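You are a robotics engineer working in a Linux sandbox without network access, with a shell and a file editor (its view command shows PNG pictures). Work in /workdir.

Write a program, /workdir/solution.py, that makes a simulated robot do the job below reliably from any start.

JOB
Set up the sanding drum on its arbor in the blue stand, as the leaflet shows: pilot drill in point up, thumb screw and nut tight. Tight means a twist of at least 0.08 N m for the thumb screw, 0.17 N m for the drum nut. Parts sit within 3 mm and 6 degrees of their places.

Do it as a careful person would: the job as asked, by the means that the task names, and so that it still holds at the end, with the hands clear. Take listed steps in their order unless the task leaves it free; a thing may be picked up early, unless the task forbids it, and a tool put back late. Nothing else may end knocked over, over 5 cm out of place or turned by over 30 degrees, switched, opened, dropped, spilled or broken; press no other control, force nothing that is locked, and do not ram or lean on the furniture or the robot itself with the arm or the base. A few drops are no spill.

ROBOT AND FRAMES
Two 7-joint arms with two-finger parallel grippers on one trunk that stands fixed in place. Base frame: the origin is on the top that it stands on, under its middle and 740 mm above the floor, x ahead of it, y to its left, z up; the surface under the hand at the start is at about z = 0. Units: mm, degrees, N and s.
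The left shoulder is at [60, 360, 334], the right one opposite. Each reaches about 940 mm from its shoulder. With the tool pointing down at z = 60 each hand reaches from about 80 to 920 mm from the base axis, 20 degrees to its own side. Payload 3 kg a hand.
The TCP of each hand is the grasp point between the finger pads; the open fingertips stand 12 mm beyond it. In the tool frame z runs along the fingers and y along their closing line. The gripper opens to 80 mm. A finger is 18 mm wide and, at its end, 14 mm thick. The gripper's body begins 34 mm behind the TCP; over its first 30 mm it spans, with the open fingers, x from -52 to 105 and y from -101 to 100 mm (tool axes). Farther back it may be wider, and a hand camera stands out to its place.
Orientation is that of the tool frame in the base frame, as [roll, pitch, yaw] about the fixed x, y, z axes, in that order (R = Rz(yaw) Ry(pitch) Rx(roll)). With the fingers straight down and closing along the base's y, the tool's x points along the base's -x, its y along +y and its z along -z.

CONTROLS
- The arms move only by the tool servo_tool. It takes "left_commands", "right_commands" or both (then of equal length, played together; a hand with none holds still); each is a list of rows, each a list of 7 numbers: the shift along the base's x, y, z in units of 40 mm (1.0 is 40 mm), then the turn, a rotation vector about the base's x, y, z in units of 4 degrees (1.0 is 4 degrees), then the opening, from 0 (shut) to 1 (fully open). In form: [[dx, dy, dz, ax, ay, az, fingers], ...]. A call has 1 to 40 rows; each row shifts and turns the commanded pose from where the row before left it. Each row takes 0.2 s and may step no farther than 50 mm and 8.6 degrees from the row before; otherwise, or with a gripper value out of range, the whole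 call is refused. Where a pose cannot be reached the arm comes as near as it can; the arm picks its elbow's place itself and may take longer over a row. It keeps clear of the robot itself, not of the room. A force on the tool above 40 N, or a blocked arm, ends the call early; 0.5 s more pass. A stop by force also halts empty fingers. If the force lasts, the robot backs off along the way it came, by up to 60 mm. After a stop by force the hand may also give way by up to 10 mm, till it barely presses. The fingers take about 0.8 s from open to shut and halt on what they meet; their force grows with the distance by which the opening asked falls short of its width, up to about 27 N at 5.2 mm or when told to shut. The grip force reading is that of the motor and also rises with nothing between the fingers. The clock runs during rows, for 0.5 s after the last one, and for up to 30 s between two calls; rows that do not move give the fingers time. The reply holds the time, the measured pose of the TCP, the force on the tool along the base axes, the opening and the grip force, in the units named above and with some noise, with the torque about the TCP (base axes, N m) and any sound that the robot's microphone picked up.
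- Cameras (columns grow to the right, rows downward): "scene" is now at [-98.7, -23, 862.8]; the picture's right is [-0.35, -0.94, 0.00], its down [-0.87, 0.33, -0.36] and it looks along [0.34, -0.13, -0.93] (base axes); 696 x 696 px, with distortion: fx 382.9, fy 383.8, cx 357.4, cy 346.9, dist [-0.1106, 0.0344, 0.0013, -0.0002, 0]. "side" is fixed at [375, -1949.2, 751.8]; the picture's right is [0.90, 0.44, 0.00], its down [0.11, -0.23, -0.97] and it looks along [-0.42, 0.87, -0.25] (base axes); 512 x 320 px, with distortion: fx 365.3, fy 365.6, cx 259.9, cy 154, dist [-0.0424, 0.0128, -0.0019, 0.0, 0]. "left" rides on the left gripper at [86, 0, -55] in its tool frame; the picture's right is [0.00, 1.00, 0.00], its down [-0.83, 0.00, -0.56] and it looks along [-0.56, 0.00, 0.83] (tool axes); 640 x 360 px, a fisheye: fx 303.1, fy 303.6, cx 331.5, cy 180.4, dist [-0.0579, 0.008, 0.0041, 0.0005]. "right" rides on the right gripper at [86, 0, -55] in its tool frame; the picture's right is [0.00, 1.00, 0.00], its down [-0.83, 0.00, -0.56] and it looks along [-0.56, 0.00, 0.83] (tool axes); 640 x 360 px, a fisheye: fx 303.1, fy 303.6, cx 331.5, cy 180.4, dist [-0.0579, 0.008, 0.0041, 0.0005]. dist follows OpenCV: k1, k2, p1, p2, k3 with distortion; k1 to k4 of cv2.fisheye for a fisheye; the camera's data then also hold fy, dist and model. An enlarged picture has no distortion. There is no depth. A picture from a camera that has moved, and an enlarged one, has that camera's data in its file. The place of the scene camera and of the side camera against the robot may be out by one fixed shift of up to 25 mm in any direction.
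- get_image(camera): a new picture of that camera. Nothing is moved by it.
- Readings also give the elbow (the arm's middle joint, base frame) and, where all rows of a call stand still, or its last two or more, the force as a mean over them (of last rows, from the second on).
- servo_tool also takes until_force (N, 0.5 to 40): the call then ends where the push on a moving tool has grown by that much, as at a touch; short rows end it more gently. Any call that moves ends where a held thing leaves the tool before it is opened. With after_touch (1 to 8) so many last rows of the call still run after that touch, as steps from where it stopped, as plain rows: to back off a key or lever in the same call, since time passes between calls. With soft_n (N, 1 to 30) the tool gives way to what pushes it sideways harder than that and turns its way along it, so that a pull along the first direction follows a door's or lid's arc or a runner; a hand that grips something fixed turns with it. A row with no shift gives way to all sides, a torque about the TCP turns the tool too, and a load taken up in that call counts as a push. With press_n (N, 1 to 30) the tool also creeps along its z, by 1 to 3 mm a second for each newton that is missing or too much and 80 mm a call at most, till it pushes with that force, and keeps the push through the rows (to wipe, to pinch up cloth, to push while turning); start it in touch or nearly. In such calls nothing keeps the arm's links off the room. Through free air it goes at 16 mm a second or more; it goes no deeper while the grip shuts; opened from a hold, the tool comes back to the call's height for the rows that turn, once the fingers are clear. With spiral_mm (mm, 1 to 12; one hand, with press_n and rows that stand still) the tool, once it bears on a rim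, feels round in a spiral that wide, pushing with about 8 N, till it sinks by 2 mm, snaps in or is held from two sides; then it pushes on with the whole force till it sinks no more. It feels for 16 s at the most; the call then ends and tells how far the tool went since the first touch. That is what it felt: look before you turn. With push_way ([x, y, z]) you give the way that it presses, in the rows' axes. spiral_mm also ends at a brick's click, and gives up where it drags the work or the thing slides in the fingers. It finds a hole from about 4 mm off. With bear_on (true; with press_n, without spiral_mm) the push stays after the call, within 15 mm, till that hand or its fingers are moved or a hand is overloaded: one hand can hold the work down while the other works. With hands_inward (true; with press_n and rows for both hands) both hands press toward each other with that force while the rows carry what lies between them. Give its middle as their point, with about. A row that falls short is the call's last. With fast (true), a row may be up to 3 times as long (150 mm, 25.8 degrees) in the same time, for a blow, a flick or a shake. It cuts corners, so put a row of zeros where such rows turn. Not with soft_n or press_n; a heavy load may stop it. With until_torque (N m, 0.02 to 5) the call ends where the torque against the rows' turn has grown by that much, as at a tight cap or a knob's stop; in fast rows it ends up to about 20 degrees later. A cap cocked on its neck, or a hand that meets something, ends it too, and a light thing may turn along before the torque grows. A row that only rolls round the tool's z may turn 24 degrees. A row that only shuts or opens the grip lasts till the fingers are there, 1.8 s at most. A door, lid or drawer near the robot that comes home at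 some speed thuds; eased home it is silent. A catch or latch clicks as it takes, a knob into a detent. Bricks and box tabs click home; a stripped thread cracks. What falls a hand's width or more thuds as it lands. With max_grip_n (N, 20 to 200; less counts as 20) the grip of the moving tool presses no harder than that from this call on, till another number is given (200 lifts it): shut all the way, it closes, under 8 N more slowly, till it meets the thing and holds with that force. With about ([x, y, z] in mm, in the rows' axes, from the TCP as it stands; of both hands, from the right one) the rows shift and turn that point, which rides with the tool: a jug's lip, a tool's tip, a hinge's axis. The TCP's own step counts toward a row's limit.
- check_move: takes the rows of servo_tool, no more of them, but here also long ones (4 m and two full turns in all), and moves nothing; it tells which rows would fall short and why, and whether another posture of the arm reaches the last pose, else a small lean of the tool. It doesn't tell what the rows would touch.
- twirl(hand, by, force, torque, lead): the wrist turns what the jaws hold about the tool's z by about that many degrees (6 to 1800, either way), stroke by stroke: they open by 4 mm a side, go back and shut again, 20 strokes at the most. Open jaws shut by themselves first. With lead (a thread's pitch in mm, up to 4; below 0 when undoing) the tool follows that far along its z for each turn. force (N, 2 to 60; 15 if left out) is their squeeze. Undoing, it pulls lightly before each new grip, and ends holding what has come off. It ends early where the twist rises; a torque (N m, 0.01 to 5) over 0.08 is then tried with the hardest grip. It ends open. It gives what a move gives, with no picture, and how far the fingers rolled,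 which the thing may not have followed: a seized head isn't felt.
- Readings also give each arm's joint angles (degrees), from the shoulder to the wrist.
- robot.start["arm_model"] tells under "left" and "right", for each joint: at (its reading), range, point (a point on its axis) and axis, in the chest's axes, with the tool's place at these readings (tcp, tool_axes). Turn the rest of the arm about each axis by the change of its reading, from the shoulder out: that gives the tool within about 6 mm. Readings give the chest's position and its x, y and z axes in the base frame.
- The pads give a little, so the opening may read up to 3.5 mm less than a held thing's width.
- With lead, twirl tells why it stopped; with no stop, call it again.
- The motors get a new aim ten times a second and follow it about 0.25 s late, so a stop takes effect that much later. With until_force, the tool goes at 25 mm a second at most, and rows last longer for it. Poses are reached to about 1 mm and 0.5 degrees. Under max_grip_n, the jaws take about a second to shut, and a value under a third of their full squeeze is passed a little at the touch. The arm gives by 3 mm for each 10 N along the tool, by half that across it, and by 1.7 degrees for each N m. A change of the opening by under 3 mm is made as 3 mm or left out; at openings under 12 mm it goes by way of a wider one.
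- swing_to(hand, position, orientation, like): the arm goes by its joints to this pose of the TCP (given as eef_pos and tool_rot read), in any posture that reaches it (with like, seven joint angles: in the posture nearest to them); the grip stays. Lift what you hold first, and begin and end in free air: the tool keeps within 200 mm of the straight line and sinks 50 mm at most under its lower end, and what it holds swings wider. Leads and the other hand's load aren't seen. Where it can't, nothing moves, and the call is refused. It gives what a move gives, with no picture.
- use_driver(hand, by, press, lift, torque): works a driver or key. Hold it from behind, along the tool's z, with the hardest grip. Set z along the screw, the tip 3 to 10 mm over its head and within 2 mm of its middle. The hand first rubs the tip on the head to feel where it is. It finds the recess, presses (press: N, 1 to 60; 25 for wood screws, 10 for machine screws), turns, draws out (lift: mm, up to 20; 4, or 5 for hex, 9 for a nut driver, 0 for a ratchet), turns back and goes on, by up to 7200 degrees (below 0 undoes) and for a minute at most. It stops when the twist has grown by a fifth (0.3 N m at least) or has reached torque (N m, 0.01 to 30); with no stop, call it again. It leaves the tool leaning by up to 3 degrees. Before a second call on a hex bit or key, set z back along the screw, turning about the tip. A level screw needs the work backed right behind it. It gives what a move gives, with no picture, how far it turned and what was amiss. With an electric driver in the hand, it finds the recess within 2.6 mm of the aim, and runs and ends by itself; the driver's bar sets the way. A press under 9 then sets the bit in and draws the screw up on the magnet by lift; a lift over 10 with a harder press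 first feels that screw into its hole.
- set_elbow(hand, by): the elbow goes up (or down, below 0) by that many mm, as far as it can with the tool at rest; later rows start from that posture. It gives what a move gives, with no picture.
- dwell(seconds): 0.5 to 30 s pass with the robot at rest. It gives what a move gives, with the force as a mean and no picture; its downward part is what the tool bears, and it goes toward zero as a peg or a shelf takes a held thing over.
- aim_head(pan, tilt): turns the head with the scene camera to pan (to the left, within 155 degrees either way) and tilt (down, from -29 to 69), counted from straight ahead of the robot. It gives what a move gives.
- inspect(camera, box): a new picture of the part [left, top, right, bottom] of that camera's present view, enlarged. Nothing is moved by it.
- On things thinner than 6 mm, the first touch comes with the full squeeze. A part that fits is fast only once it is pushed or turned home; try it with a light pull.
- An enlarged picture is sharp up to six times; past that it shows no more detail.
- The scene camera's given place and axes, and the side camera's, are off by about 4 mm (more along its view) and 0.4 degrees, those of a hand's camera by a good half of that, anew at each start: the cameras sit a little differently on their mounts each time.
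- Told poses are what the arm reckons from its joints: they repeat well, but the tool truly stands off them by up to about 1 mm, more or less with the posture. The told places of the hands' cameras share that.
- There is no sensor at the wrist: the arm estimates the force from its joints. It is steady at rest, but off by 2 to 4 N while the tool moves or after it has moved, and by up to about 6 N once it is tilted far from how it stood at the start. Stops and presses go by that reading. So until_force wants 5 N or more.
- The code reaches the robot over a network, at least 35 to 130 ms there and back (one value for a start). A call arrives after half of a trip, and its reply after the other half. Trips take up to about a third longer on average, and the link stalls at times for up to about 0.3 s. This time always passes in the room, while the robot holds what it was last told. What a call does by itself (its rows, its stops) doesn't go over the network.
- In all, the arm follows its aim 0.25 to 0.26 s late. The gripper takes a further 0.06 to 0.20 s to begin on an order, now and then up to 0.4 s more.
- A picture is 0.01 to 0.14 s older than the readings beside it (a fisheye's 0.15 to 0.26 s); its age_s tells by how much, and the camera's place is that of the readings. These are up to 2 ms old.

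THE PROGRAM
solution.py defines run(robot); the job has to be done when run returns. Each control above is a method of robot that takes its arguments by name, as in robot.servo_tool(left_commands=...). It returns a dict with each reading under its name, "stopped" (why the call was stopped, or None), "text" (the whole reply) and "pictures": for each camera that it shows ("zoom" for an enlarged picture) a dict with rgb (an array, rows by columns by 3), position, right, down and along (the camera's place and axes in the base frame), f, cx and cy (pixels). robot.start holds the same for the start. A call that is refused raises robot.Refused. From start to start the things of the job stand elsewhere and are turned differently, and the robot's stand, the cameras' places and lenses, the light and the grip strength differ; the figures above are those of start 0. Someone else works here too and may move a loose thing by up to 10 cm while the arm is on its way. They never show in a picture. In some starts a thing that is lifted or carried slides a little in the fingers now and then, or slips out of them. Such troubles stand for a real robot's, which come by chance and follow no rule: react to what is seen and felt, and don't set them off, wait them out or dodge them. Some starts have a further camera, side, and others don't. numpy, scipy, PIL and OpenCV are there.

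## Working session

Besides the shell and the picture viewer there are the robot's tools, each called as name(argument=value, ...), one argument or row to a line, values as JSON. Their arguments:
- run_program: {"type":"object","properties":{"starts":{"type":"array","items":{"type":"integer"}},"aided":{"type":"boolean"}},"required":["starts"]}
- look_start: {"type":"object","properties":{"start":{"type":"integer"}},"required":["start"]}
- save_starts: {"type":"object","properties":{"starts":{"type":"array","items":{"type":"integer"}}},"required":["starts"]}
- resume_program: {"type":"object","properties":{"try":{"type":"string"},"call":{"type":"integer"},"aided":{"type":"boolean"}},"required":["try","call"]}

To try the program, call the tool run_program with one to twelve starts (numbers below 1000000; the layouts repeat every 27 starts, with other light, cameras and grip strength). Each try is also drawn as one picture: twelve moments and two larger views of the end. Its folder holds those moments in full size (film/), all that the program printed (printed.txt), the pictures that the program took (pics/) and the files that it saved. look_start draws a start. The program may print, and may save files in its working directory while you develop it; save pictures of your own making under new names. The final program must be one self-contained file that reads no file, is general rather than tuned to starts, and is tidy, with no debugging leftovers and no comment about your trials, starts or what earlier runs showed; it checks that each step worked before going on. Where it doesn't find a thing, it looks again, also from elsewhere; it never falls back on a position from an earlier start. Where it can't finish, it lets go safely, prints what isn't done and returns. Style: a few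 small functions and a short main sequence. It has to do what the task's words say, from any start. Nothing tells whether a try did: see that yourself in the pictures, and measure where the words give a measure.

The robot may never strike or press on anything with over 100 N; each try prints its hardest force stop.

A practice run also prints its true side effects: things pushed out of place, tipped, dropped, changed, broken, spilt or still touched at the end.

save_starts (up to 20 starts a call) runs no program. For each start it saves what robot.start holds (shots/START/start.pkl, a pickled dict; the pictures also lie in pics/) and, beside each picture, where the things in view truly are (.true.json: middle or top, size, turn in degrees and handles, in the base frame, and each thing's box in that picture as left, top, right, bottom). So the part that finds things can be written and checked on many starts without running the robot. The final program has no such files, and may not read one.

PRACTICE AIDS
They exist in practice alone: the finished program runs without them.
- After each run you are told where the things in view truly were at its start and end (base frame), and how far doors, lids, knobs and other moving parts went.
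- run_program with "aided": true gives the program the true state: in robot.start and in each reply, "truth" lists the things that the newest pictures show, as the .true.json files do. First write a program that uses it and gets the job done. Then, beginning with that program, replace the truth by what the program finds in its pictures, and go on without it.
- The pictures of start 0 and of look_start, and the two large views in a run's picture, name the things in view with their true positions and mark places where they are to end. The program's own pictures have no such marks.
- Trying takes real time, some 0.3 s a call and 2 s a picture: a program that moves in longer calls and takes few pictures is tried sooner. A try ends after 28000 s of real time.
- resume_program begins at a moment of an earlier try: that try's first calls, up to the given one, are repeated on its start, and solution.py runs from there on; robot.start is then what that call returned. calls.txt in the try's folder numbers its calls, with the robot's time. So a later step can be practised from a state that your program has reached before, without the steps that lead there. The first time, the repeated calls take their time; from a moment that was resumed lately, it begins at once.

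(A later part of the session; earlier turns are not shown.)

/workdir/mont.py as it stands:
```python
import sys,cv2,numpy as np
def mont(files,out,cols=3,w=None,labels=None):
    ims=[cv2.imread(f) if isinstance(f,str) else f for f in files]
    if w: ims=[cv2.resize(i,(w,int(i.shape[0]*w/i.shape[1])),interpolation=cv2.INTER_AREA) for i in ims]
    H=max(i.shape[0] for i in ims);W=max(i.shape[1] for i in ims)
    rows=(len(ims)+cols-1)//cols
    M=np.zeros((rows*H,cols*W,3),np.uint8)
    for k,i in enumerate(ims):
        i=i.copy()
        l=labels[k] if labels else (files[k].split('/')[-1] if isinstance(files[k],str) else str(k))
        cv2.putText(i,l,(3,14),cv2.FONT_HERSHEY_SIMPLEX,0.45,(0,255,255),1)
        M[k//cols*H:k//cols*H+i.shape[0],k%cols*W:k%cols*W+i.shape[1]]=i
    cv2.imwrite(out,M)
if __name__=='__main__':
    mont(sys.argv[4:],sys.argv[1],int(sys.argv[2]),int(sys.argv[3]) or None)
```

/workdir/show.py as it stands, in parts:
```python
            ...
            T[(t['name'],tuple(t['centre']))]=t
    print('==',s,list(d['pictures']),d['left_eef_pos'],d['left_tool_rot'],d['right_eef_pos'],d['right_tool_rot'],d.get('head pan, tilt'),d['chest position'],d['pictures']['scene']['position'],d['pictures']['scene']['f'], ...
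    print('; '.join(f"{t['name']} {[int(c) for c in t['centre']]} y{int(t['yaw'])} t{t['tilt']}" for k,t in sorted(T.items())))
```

View /workdir/v/a.png

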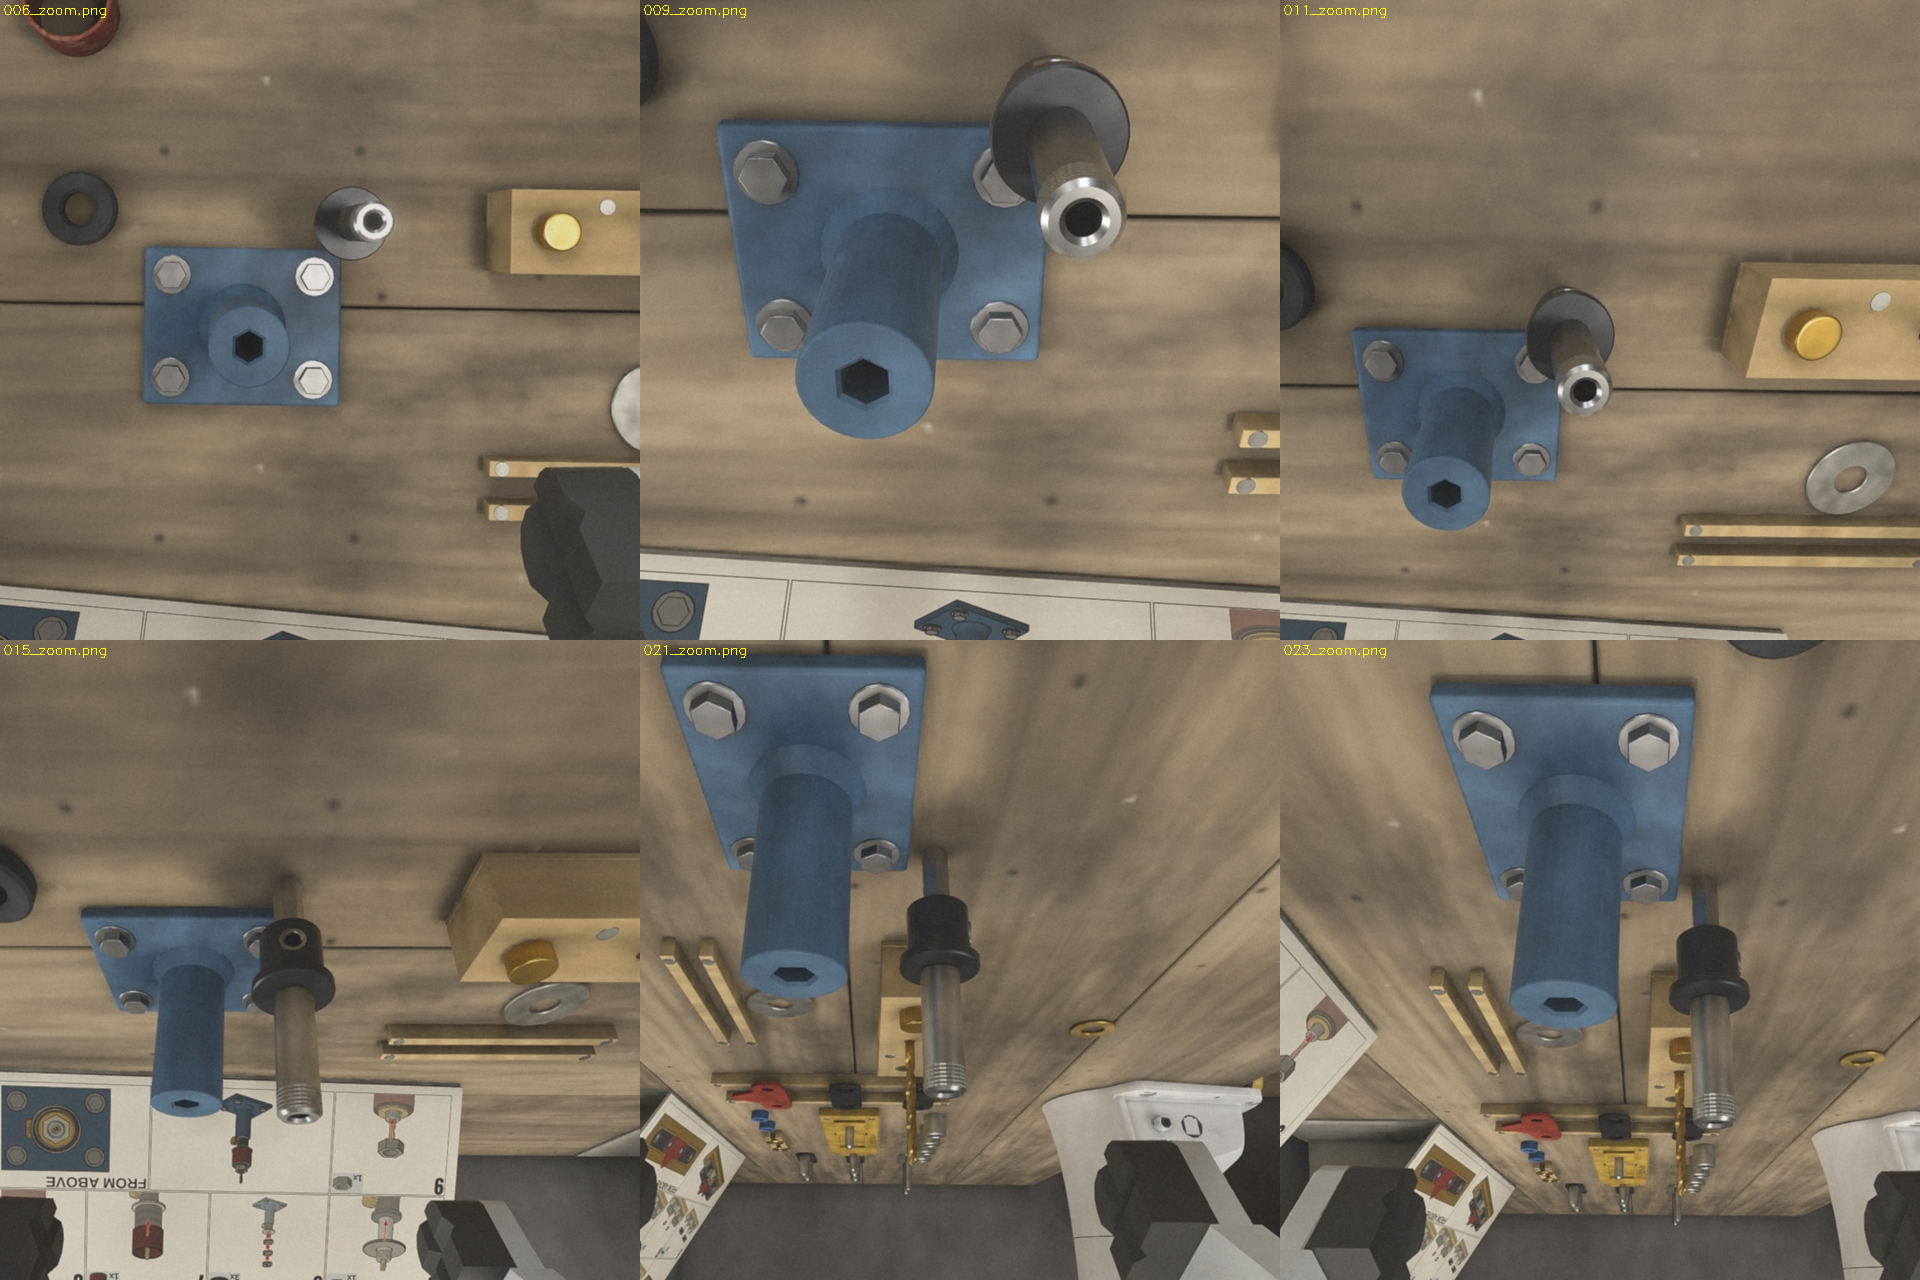

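View /workdir/v/b.png

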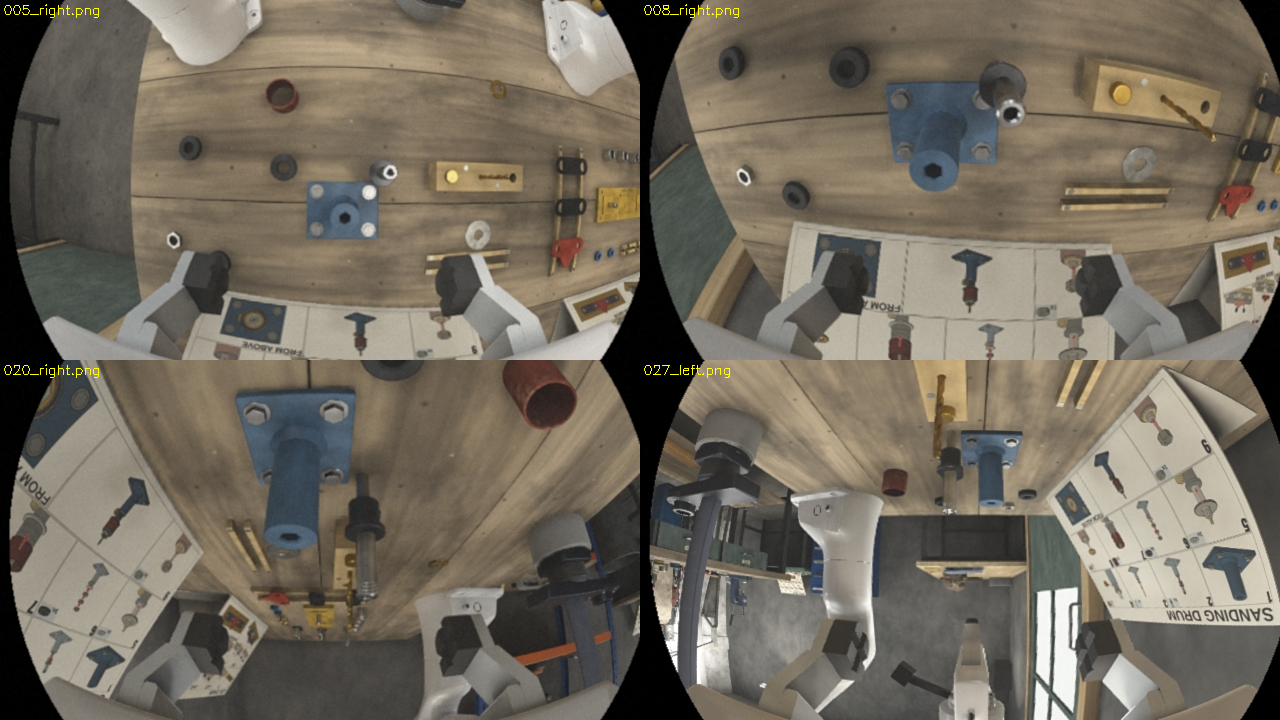

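```bash
cd /workdir; cat > dev.py <<'EOF'
import numpy as np, time, os, json, cv2
from scipy.spatial.transform import Rotation as Ro
np.set_printoptions(precision=2,suppress=True,linewidth=200)
def pose(r,h): return np.array(r[h+'_eef_pos']), Ro.from_euler('xyz',r[h+'_tool_rot'],degrees=True).as_matrix()
def down(yaw,pitch=0):
    return Ro.from_euler('z',yaw,degrees=True).as_matrix()@np.diag([-1.,1,-1])@Ro.from_euler('y',pitch,degrees=True).as_matrix()
S={'g':{'left':1,'right':1}}
def rep(tag,r,h):
    S['r']=r
    print(tag,h,r['t'],r['stopped'],r[h+'_eef_pos'],r[h+'_tool_rot'],'F',r.get(h+'_mean force',r[h+'_wrist_force']),'T',r[h+'_ft_torque'],'w',r[h+'_grip_width'],r[h+'_finger_force'],'q',r[h+'_joint angles'])
    for l in r['text'].split('\n'):
        if not l.startswith(('t:','left','right','chest','head')): print('   >',l)
    return r
def go(robot,h,p=None,R=None,g=None,step=40,still=2,d=None,**kw):
    p0,R0=pose(S['r'],h)
    if g is None: g=S['g'][h]
    S['g'][h]=g
    if d is not None: p=p0+d
    d=np.array(p)-p0 if p is not None else np.zeros(3)
    w=Ro.from_matrix(R@R0.T).as_rotvec(degrees=True) if R is not None else np.zeros(3)
    n=min(38,int(max(np.linalg.norm(d)/step,np.linalg.norm(w)/8))+1)
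    r=robot.servo_tool(**{h+'_commands':[list(d/n/40)+list(w/n/4)+[g]]*n+[[0]*6+[g]]*still},**kw)
    return rep(f'go {np.round(p0+d,1)} {kw}',r,h)
def proj(c,P):
    d=np.array(P,float)-c['position']; x,y,z=d@np.array(c['right']),d@np.array(c['down']),d@np.array(c['along'])
    if c.get('model')!='fisheye': return np.stack([c['cx']+c['f']*x/z,c['cy']+c['f']*y/z],-1)
    th=np.arctan2(np.hypot(x,y),z); k=c['dist']; rd=th*(1+k[0]*th**2+k[1]*th**4+k[2]*th**6+k[3]*th**8)
    return np.stack([c['cx']+c['f']*rd*x/np.hypot(x,y), c['cy']+c['fy']*rd*y/np.hypot(x,y)],-1)
def ray(c,uv):
    uv=np.array(uv,float)
    x,y=(uv[...,0]-c['cx'])/c['f'],(uv[...,1]-c['cy'])/c.get('fy',c['f'])
    d=x[...,None]*np.array(c['right'])+y[...,None]*np.array(c['down'])+np.array(c['along'])
    return d/np.linalg.norm(d,axis=-1,keepdims=True)
def zoom(robot,h,P,mm):
    c=dict(robot.start['pictures'][h]); p,R=pose(S['r'],h)
    c.update(position=p+R@[86,0,-55],right=R[:,1],down=R@[-.829,0,-.559],along=R@[-.559,0,.829])
    u,v=proj(c,P); w=min(170,max(20,303*mm/np.linalg.norm(P-c['position'])))
    u=np.clip(u,w,640-w); v=np.clip(v,w,360-w)
    r=robot.inspect(camera=h,box=[int(u-w),int(v-w),int(u+w),int(v+w)])
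    print('zoom',P,r['text']); return r['pictures']['zoom']
def load(path):
    c=json.load(open(path.replace('.png','.json')))
    for k in ('position','right','down','along'): c[k]=np.array(c[k])
    c['rgb']=cv2.imread(path)[...,::-1].copy(); return c
def ortho(c,o,ex,ey,w,h,s):
    "plane through o, w x h mm, s px/mm"
    X,Y=np.meshgrid((np.arange(int(w*s))/s-w/2),(np.arange(int(h*s))/s-h/2))
    uv=proj(c,np.array(o)+X[...,None]*np.array(ex)+Y[...,None]*np.array(ey)).astype(np.float32)
    return cv2.remap(c['rgb'],uv[...,0],uv[...,1],cv2.INTER_CUBIC)
def grid(im,w,h,s,d=10):
    im=np.ascontiguousarray(im[...,::-1]); o=im.copy()
    for x in np.arange(-int(w/2/d)*d,w/2,d):
        cv2.line(o,(int((x+w/2)*s),0),(int((x+w/2)*s),im.shape[0]),(0,255,0),1); cv2.putText(im,f'{x:g}',(int((x+w/2)*s)+1,im.shape[0]-4),0,0.35,(0,255,255),1)
    for y in np.arange(-int(h/2/d)*d,h/2,d):
        cv2.line(o,(0,int((y+h/2)*s)),(im.shape[1],int((y+h/2)*s)),(0,255,0),1); cv2.putText(im,f'{y:g}',(2,int((y+h/2)*s)-1),0,0.35,(0,255,255),1)
    return cv2.addWeighted(im,0.8,o,0.2,0)
EOF
cat > solution.py <<'EOF'
import sys; sys.path.insert(0,'/workdir')
from dev import *
def run(robot):
    S['r']=robot.start
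    go(robot,'left',[380,200,350],down(0))
    go(robot,'right',[330,-200,250],down(0))
    go(robot,'left',[330,100,310],down(-90,-56))
    for yaw,g in ((0,1),(90,1),(90,0.3),(90,0)):
        go(robot,'right',[330,-200,250],down(yaw),g,still=6)
        zoom(robot,'left',np.array([330,-200,310]),150)
        zoom(robot,'left',np.array([330,-200,265]),50)
        zoom(robot,'right',np.array([330,-200,250]),45)
    go(robot,'right',[330,-300,250],down(0),1)
    go(robot,'left',[330,100,300],down(0))
    go(robot,'left',[240,10,130],down(0,-25))
    zoom(robot,'left',np.array([305,60,70]),70)
    zoom(robot,'left',np.array([305,10,40]),25)
    go(robot,'left',[240,10,200],down(0))
    go(robot,'left',[420,90,200],down(0))
    go(robot,'left',[420,90,80],down(0))
    zoom(robot,'left',np.array([394,79,2]),40)
    go(robot,'left',[420,90,200],down(0))
    go(robot,'left',[200,123,200],down(0))
    go(robot,'left',[180,123,70],down(0))
    zoom(robot,'left',np.array([159,123,2]),30)
    go(robot,'left',[300,200,300],down(0))
    go(robot,'right',[411,-397,200],down(0))
    go(robot,'right',[411,-397,70],down(0))
    zoom(robot,'right',np.array([411,-397,6]),25)
    go(robot,'right',[296,-218,70],down(0))
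    zoom(robot,'right',np.array([296,-218,6]),30)
    go(robot,'right',[220,-221,100],down(0))
    zoom(robot,'right',np.array([197,-221,20]),35)
    for P in ([80,-507,12],[95,-528,12],[63,-178,30],[67,-89,12],[174,-627,30]):
      for h in ('left','right'):
        p,R=pose(S['r'],h); d=np.array(P)-p
        print(h,P,robot.check_move(**{h+'_commands':[[d[0]/40,d[1]/40,0,0,0,0,1],[0,0,d[2]/40,0,0,0,1]]})['text'])
EOF
```

```text
(no output)
```

run_program(
  starts=[0],
)

```text
start 0: the program ran to its end; ended at 55 s after 50 calls; force stops 0; side effects: none; picture: runs/005_start0/film.png
truly, at the start (base frame, mm): sanding arbor middle [303.0, -89.0, 55.0], turned -177.0 degrees; pilot drill middle [305.0, 60.0, 59.0], turned 90.0 degrees; wide washer middle [394.0, 79.0, 2.0], turned 88.0 degrees; rubber ring middle [296.0, -218.0, 6.0], turned 103.0 degrees; rubber ring middle [267.0, -367.0, 6.0], turned -67.0 degrees; rubber ring middle [440.0, -320.0, 6.0], turned -71.0 degrees; sanding sleeve middle [197.0, -221.0, 18.0], turned -137.0 degrees; brass washer middle [159.0, 123.0, 2.0], turned -140.0 degrees; thumb screw middle [305.0, 10.0, 34.0], turned 90.0 degrees; drum nut middle [411.0, -397.0, 6.0], turned 86.0 degrees; leaflet middle [595.0, -138.0, 133.0], turned -94.0 degrees; spur plate middle [442.0, 290.0, 14.0], turned -90.0 degrees
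truly, at the end (base frame, mm): sanding arbor middle [303.0, -89.0, 55.0], turned -177.0 degrees; pilot drill middle [305.0, 60.0, 59.0], turned 90.0 degrees; wide washer middle [394.0, 79.0, 2.0], turned 88.0 degrees; rubber ring middle [296.0, -218.0, 6.0], turned 103.0 degrees; rubber ring middle [267.0, -367.0, 6.0], turned -67.0 degrees; rubber ring middle [440.0, -320.0, 6.0], turned -71.0 degrees; sanding sleeve middle [197.0, -221.0, 18.0], turned -137.0 degrees; brass washer middle [159.0, 123.0, 2.0], turned -140.0 degrees; thumb screw middle [305.0, 10.0, 34.0], turned 90.0 degrees; drum nut middle [411.0, -397.0, 6.0], turned 86.0 degrees; inner plate middle [280.0, 290.0, 14.0], turned -90.0 degrees; inner plate middle [355.0, 290.0, 14.0], turned -90.0 degrees; spur plate middle [442.0, 290.0, 14.0], turned -90.0 degrees; leaflet middle [595.0, -138.0, 133.0], turned -94.0 degrees; lock collar middle [465.0, 417.0, 6.0], turned 90.0 degrees; lock collar middle [465.0, 475.0, 6.0], turned 90.0 degrees
t has an f, cx and cy of its own
go [ 220. -221.  100.] {} right 53.8 None [268.4, -219.2, 80.9] [-179.8, -0.1, 179.9] F [0.1, 0.8, 0.7] T [-0.15, 0.0, -0.09] w 79.7 0.0 q [152.6, 41.9, -88.4, 173.7, 84.2, 42.1, -17.5]
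zoom [ 197 -221   20] 2.89 times; it has an f, cx and cy of its own
left [80, -507, 12] left hand would fall short: row 1, 2 (row 1: the arm would meet the other arm; short by 541.0 mm and 0.0 degrees; no clear posture reaches the last pose from here)
right [80, -507, 12] right hand would fall short: row 1, 2 (row 1: joint 4 at its end (1 is at the shoulder); short by 342.0 mm and 0.0 degrees; no clear posture reaches the last pose from here)
left [95, -528, 12] left hand would fall short: row 1, 2 (row 1: the arm would meet the other arm; short by 553.0 mm and 0.0 degrees; no clear posture reaches the last pose from here)
right [95, -528, 12] right hand would fall short: row 1, 2 (row 1: joint 4 at its end (1 is at the shoulder); short by 352.0 mm and 0.0 degrees; no clear posture reaches the last pose from here; it does with the tool turned by [21.0, 21.0, 0.0] degrees about the base axes)
left [63, -178, 30] left hand would fall short: row 1, 2 (row 1: the arm would meet the other arm; short by 248.0 mm and 0.0 degrees; no clear posture reaches the last pose from here)
right [63, -178, 30] right hand would fall short: row 1, 2 (row 1: joint 4 at its end (1 is at the shoulder); short by 206.0 mm and 0.0 degrees; no clear posture reaches the last pose from here; it does with the tool turned by [-30.0, 0.0, 0.0] degrees about the base axes)
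left [67, -89, 12] left hand would fall short: row 1, 2 (row 1: the arm would meet the other arm; short by 160.0 mm and 0.0 degrees; no clear posture reaches the last pose from here; it does with the tool turned by [-11.0, 11.0, 0.0] degrees about the base axes)
right [67, -89, 12] right hand would fall short: row 1, 2 (row 1: joint 4 at its end (1 is at the shoulder); short by 233.0 mm and 0.0 degrees; no clear posture reaches the last pose from here; it does with the tool turned by [-11.0, 11.0, 0.0] degrees about the base axes)
left [174, -627, 30] left hand would fall short: row 1, 2 (row 1: the arm would meet the other arm; short by 605.0 mm and 0.0 degrees; no clear posture reaches the last pose from here)
right [174, -627, 30] right hand would fall short: row 1, 2 (row 1: joint 4 at its end (1 is at the shoulder); short by 416.0 mm and 0.0 degrees; another posture of the arm reaches the last pose)
```

```bash
cd /workdir; grep -v zoom runs/005_start0/printed.txt | cut -c1-220 | head -24; ls runs/005_start0/pics | grep zoom.png | tr '\n' ' '; python3 - <<'EOF'
from dev import *
from mont import mont
import glob
F=sorted(glob.glob('runs/005_start0/pics/*zoom.png'))
ims=[]
for i,(w,s,z,d) in zip((0,3,1,4,10),((300,2.1,330,20),(300,2.1,330,20),(80,8,265,5),(80,8,265,5),(80,8,265,5))):
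    ims.append(grid(ortho(load(F[i]),[330,-200,250+(z-250)],[1,0,0],[0,0,-1],w,w,s),w,w,s,d))
ims.append(F[11])
mont(ims,'v/a.png',3)
mont(F[12:],'v/b.png',4,480)
EOF
```

```text
go [380. 200. 350.] {} left 2.6 None [380.4, 200.6, 350.0] [-179.9, 0.1, 180.0] F [-1.4, 0.61, -0.11] T [0.05, -0.02, 0.14] w 79.9 0.0 q [23.5, -35.1, 2.6, 149.4, 1.7, 65.6, 25.0]
go [ 330. -200.  250.] {} right 5.4 None [330.0, -199.6, 250.0] [180.0, 0.0, 179.8] F [0.02, 0.36, 0.69] T [0.04, 0.03, -0.05] w 79.9 0.0 q [7.3, -40.0, 25.8, 165.4, 20.4, 53.4, 15.3]
go [330. 100. 310.] {} left 9.0 None [329.6, 99.9, 309.3] [-180.0, 55.9, 90.0] F [-0.56, -0.66, 0.58] T [0.06, -0.17, 0.12] w 79.9 0.2 q [75.6, -55.3, -48.4, 173.4, 26.6, 17.4, -82.7]
go [ 330. -200.  250.] {} right 11.0 None [330.1, -199.6, 250.0] [180.0, 0.0, 179.9] F [0.12, -0.34, 0.91] T [-0.01, 0.07, -0.07] w 79.9 0.0 q [7.3, -40.0, 25.8, 165.4, 20.4, 53.4, 15.3]
go [ 330. -200.  250.] {} right 15.4 None [330.2, -199.8, 250.3] [179.9, 0.1, -90.0] F [-0.25, 0.81, 0.65] T [-0.11, 0.0, -0.07] w 79.9 0.0 q [24.4, -37.0, 6.9, 166.0, 5.5, 51.0, -63.6]
go [ 330. -200.  250.] {} right 17.7 None [329.9, -199.6, 249.1] [-179.7, -0.1, -90.0] F [0.32, 0.58, 0.76] T [0.04, 0.12, 0.02] w 24.4 0.1 q [24.4, -37.1, 7.2, 166.3, 5.3, 50.4, -63.3]
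go [ 330. -200.  250.] {} right 20.0 None [330.0, -200.8, 250.3] [179.9, 0.1, -89.9] F [0.39, 1.01, 0.64] T [0.01, 0.18, -0.14] w 0.0 18.9 q [24.4, -37.2, 6.8, 166.1, 5.5, 51.1, -63.7]
go [ 330. -300.  250.] {} right 23.6 None [329.7, -299.9, 250.4] [180.0, -0.4, 180.0] F [0.67, 0.45, -0.01] T [0.02, 0.28, -0.09] w 79.7 0.1 q [-1.7, -47.7, 16.5, 171.2, 14.7, 56.6, 1.3]
go [330. 100. 300.] {} left 27.2 None [329.9, 99.9, 300.5] [179.9, 0.0, 179.9] F [0.11, -0.1, 0.74] T [0.07, 0.13, 0.12] w 79.9 0.1 q [18.2, -31.3, 25.0, 151.7, 14.8, 58.2, 31.8]
go [240.  10. 130.] {} left 29.4 None [240.0, 9.7, 130.5] [-180.0, 25.0, -179.9] F [-0.76, -1.61, -0.19] T [0.01, 0.02, 0.13] w 79.9 0.2 q [-13.5, -23.5, 88.9, 162.8, -4.1, 11.5, 80.5]
go [240.  10. 200.] {} left 31.5 None [240.0, 10.4, 199.5] [-179.9, 0.1, 179.9] F [-0.03, 0.51, 0.14] T [-0.06, 0.1, -0.02] w 79.9 0.0 q [22.2, -18.1, 43.1, 155.6, 19.4, 39.3, 48.5]
go [420.  90. 200.] {} left 33.7 None [420.0, 89.7, 200.1] [-179.9, -0.1, 179.8] F [-0.28, 1.07, 0.07] T [-0.14, -0.24, 0.17] w 79.9 0.1 q [6.7, -5.1, 30.5, 145.8, 4.4, 38.8, 33.4]
go [420.  90.  80.] {} left 35.5 None [419.6, 90.1, 79.8] [-179.9, -0.1, -179.7] F [-0.78, -0.1, 1.04] T [-0.06, -0.02, 0.14] w 79.9 0.0 q [9.7, 15.3, 24.0, 146.3, -17.4, 20.5, 49.7]
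go [420.  90. 200.] {} left 37.4 None [419.6, 90.5, 200.2] [179.8, 0.0, 179.8] F [0.48, 0.21, 1.6] T [-0.03, 0.11, 0.2] w 79.9 0.1 q [6.1, -5.3, 31.1, 145.8, 4.1, 38.9, 33.7]
go [200. 123. 200.] {} left 39.6 None [200.1, 122.9, 200.0] [179.9, 0.2, -180.0] F [-0.69, -0.14, 0.06] T [-0.04, -0.05, 0.1] w 79.9 0.2 q [26.3, -47.7, 43.5, 173.7, 39.8, 52.3, 31.9]
go [180. 123.  70.] {} left 41.4 None [180.6, 122.4, 70.3] [-179.8, 0.0, 179.9] F [-0.39, 0.53, 0.18] T [-0.01, -0.18, 0.13] w 79.9 0.1 q [-7.8, -33.2, 97.1, 170.5, 82.9, 33.2, 9.2]
go [300. 200. 300.] {} left 44.0 None [300.3, 201.1, 299.6] [-179.8, -0.1, 180.0] F [-0.13, 1.05, 1.16] T [-0.01, -0.06, 0.15] w 79.9 0.1 q [-16.5, -66.4, 45.3, 161.6, 41.6, 79.9, -3.5]
go [ 411. -397.  200.] {} right 45.8 None [410.9, -397.1, 199.8] [-180.0, 0.3, 180.0] F [0.03, 0.34, 0.47] T [-0.12, 0.08, -0.14] w 79.7 0.1 q [-14.4, -21.4, 9.4, 163.2, 5.6, 37.8, -10.0]
go [ 411. -397.   70.] {} right 47.5 None [410.8, -396.5, 70.2] [179.6, 0.2, 180.0] F [-0.14, -0.09, 0.41] T [0.04, 0.09, -0.03] w 79.7 0.1 q [-17.0, 5.9, 9.8, 163.8, -3.6, 10.2, -3.6]
go [ 296. -218.   70.] {} right 52.6 None [296.4, -218.3, 70.5] [-179.5, 0.0, -180.0] F [0.09, 0.48, 0.83] T [-0.14, 0.0, -0.06] w 79.7 0.1 q [135.4, 24.3, -81.6, 169.7, 74.6, 24.7, -18.7]
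go [ 220. -221.  100.] {} right 53.8 None [268.4, -219.2, 80.9] [-179.8, -0.1, 179.9] F [0.1, 0.8, 0.7] T [-0.15, 0.0, -0.09] w 79.7 0.0 q [152.6, 41.9, -88.4, 173.7, 84.2, 42.1, -17.5]
left [80, -507, 12] left hand would fall short: row 1, 2 (row 1: the arm would meet the other arm; short by 541.0 mm and 0.0 degrees; no clear posture reaches the last pose from here)
right [80, -507, 12] right hand would fall short: row 1, 2 (row 1: joint 4 at its end (1 is at the shoulder); short by 342.0 mm and 0.0 degrees; no clear posture reaches the last pose from here)
left [95, -528, 12] left hand would fall short: row 1, 2 (row 1: the arm would meet the other arm; short by 553.0 mm and 0.0 degrees; no clear posture reaches the last pose from here)
007_zoom.png 008_zoom.png 009_zoom.png 011_zoom.png 012_zoom.png 013_zoom.png 016_zoom.png 017_zoom.png 018_zoom.png 020_zoom.png 021_zoom.png 022_zoom.png 028_zoom.png 029_zoom.png 034_zoom.png 039_zoom.png 044_zoom.png 047_zoom.png 049_zoom.png 
```

View /workdir/v/a.png

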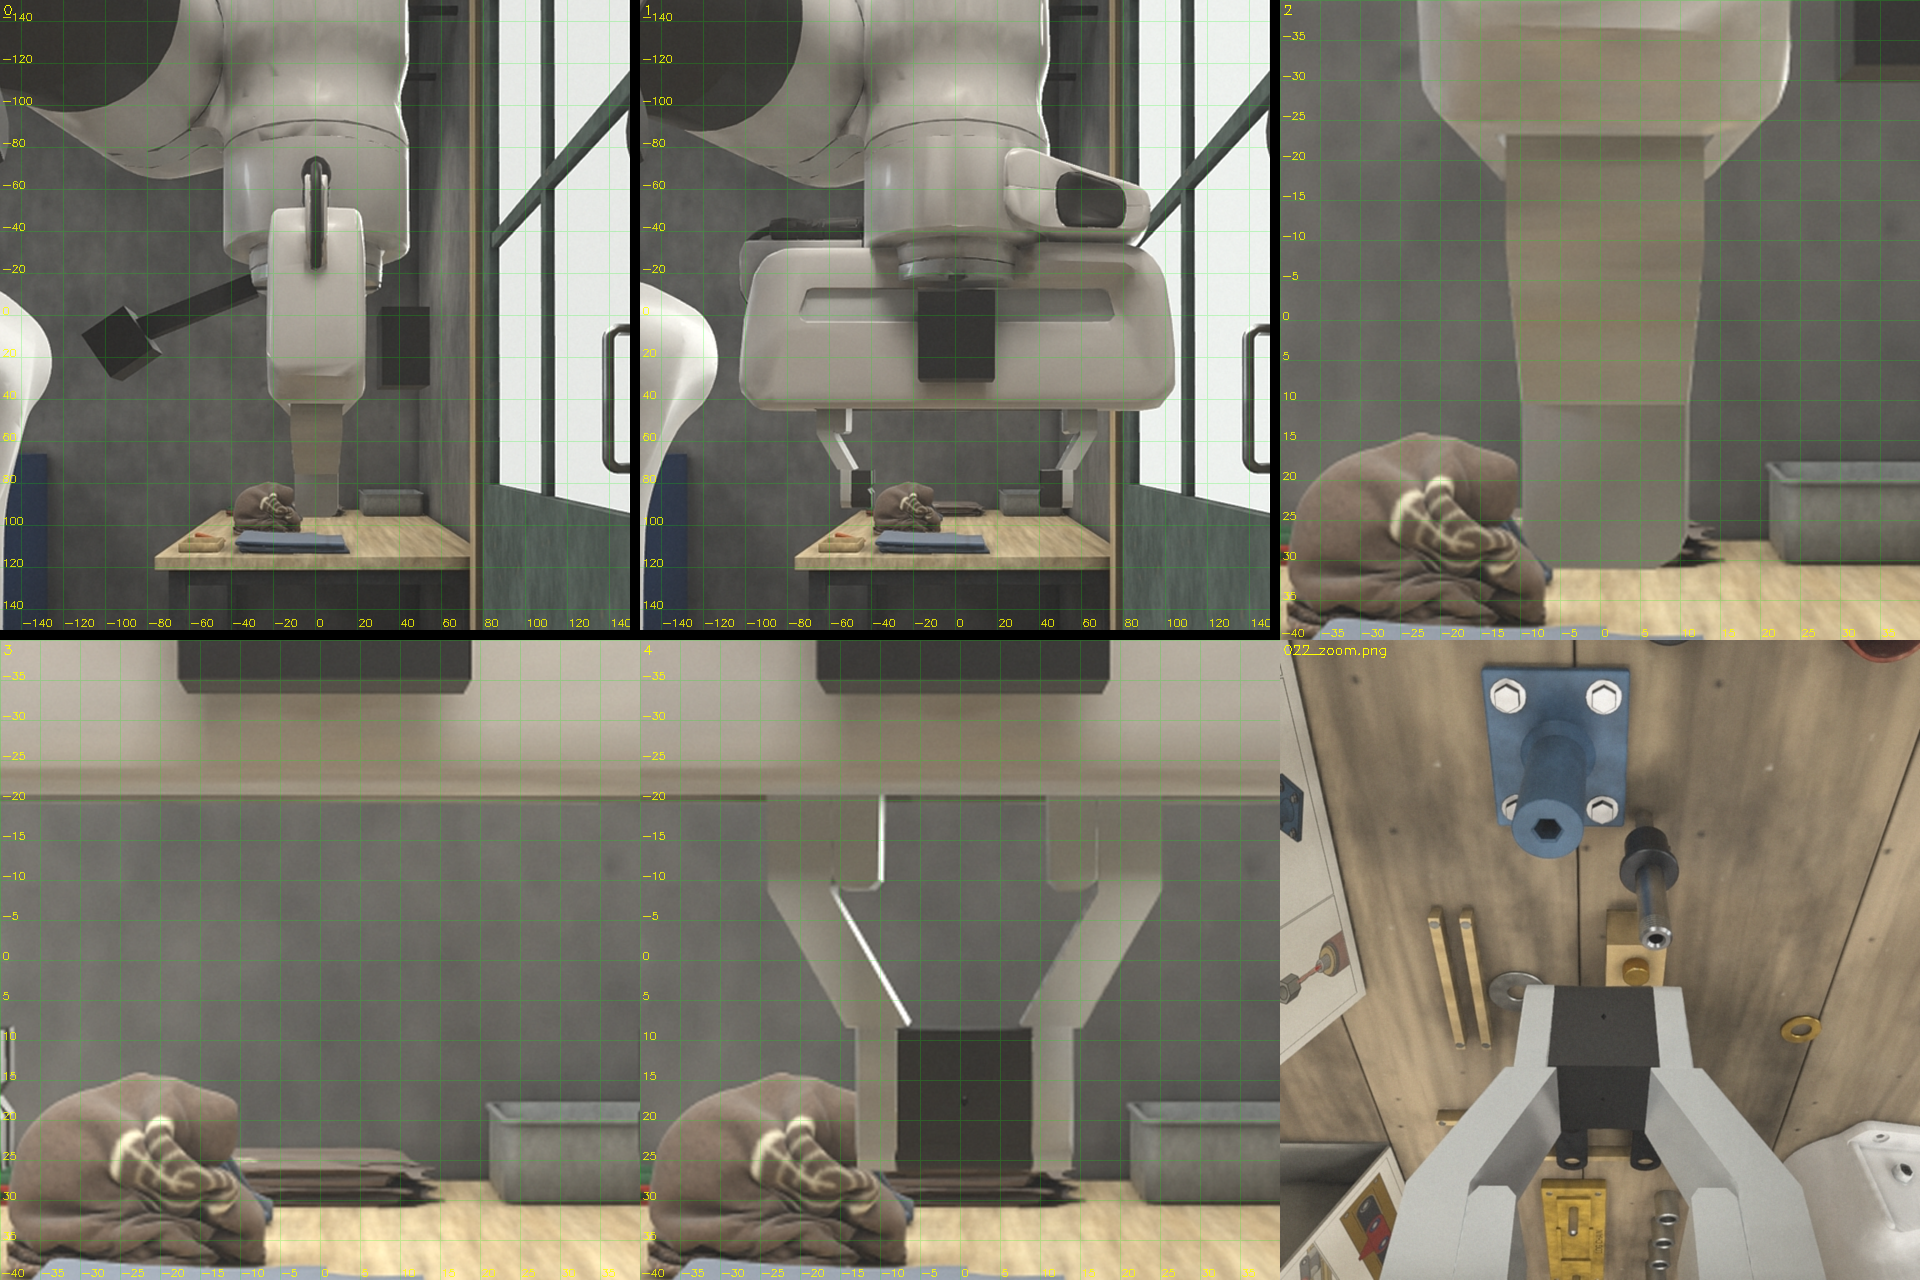

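View /workdir/v/b.png

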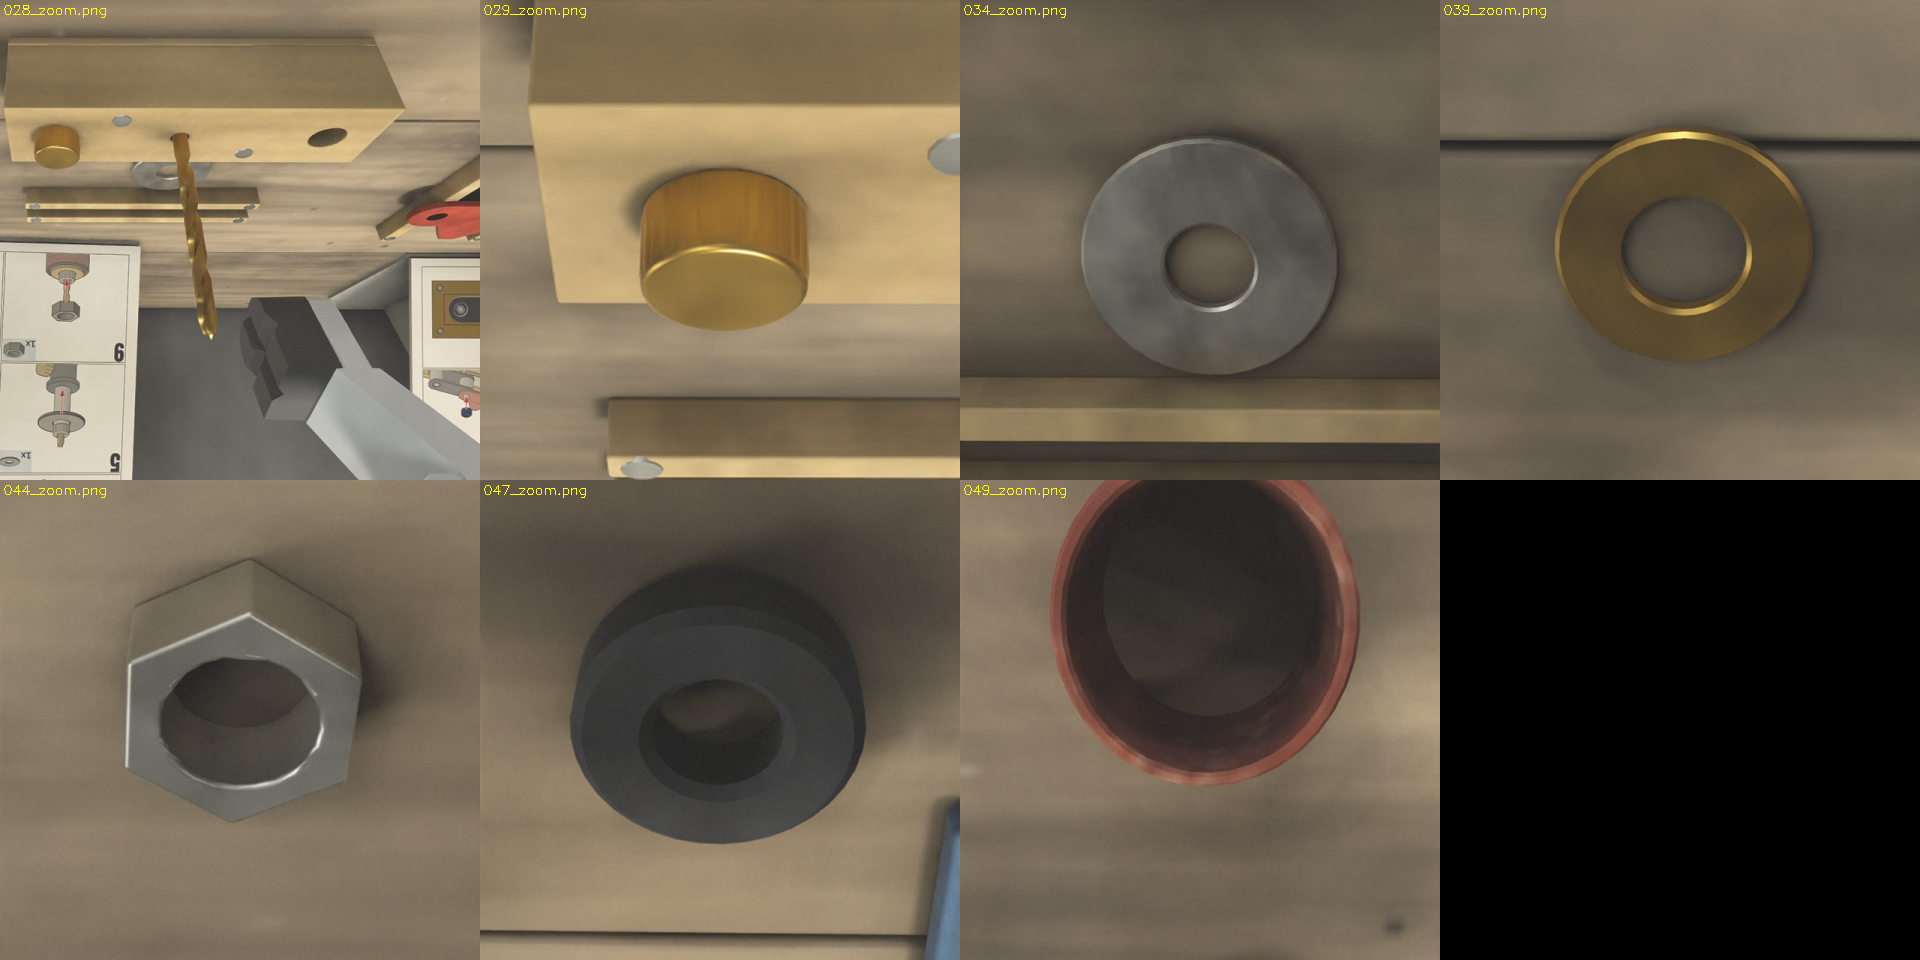

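```bash
cd /workdir; python3 - <<'EOF'
from dev import *
from mont import mont
P='runs/004_start0/pics/'
def tri(obs):
    A=np.zeros((3,3));b=np.zeros(3)
    for f,uv in obs:
        c=load(P+f+'_zoom.png'); d=ray(c,uv); M=np.eye(3)-np.outer(d,d); A+=M;b+=M@c['position']
    return np.linalg.solve(A,b)
st=tri([('006',(248,346)),('009',(864-640,381)),('011',(1445-1280,494)),('015',(186,1104-640)),('021',(795-640,974-640))]);print(st)
ar=tri([('006',(372,221)),('009',(1083-640,218)),('011',(1584-1280,390)),('015',(300,1116-640)),('021',(946-640,1094-640))]);print(ar)
ims=[]
ims.append(grid(ortho(load(P+'015_zoom.png'),[ar[0],ar[1],60],[0,-1,0],[0,0,-1],64,128,7.5),64,128,7.5,5))
ims.append(grid(ortho(load(P+'021_zoom.png'),[ar[0],ar[1],60],[1,0,0],[0,0,-1],64,128,7.5),64,128,7.5,5))
ims.append(grid(ortho(load(P+'021_zoom.png'),[st[0],st[1],60],[1,0,0],[0,0,-1],64,128,7.5),64,128,7.5,5))
a=grid(ortho(load(P+'009_zoom.png'),st,[0,1,0],[1,0,0],40,40,12),40,40,12,2)
b=grid(ortho(load(P+'009_zoom.png'),ar,[0,1,0],[1,0,0],20,20,24),20,20,24,1)
ims.append(np.vstack([a,b]))
mont(ims,'v/a.png',4)
P='runs/005_start0/pics/'
ims=[]
for f,o,w in (('034',[394,79,3],56),('039',[159,123,3],40),('044',[411,-397,11],32),('047',[296,-218,12],48),('049',[197,-221,36],48),('029',[305,10,46],32)):
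    ims.append(grid(ortho(load(P+f+'_zoom.png'),o,[0,1,0],[1,0,0],w,w,480/w),w,w,480/w,4))
ims.append(cv2.resize(cv2.imread(P+'009_zoom.png'),(480,480)));ims.append(cv2.resize(cv2.imread(P+'018_zoom.png')[200:520,160:480]*2,(480,480)))
mont(ims,'v/b.png',4)
EOF
```

```text
[ 353.22 -134.42   81.68]
[301.39 -88.13 107.8 ]
```

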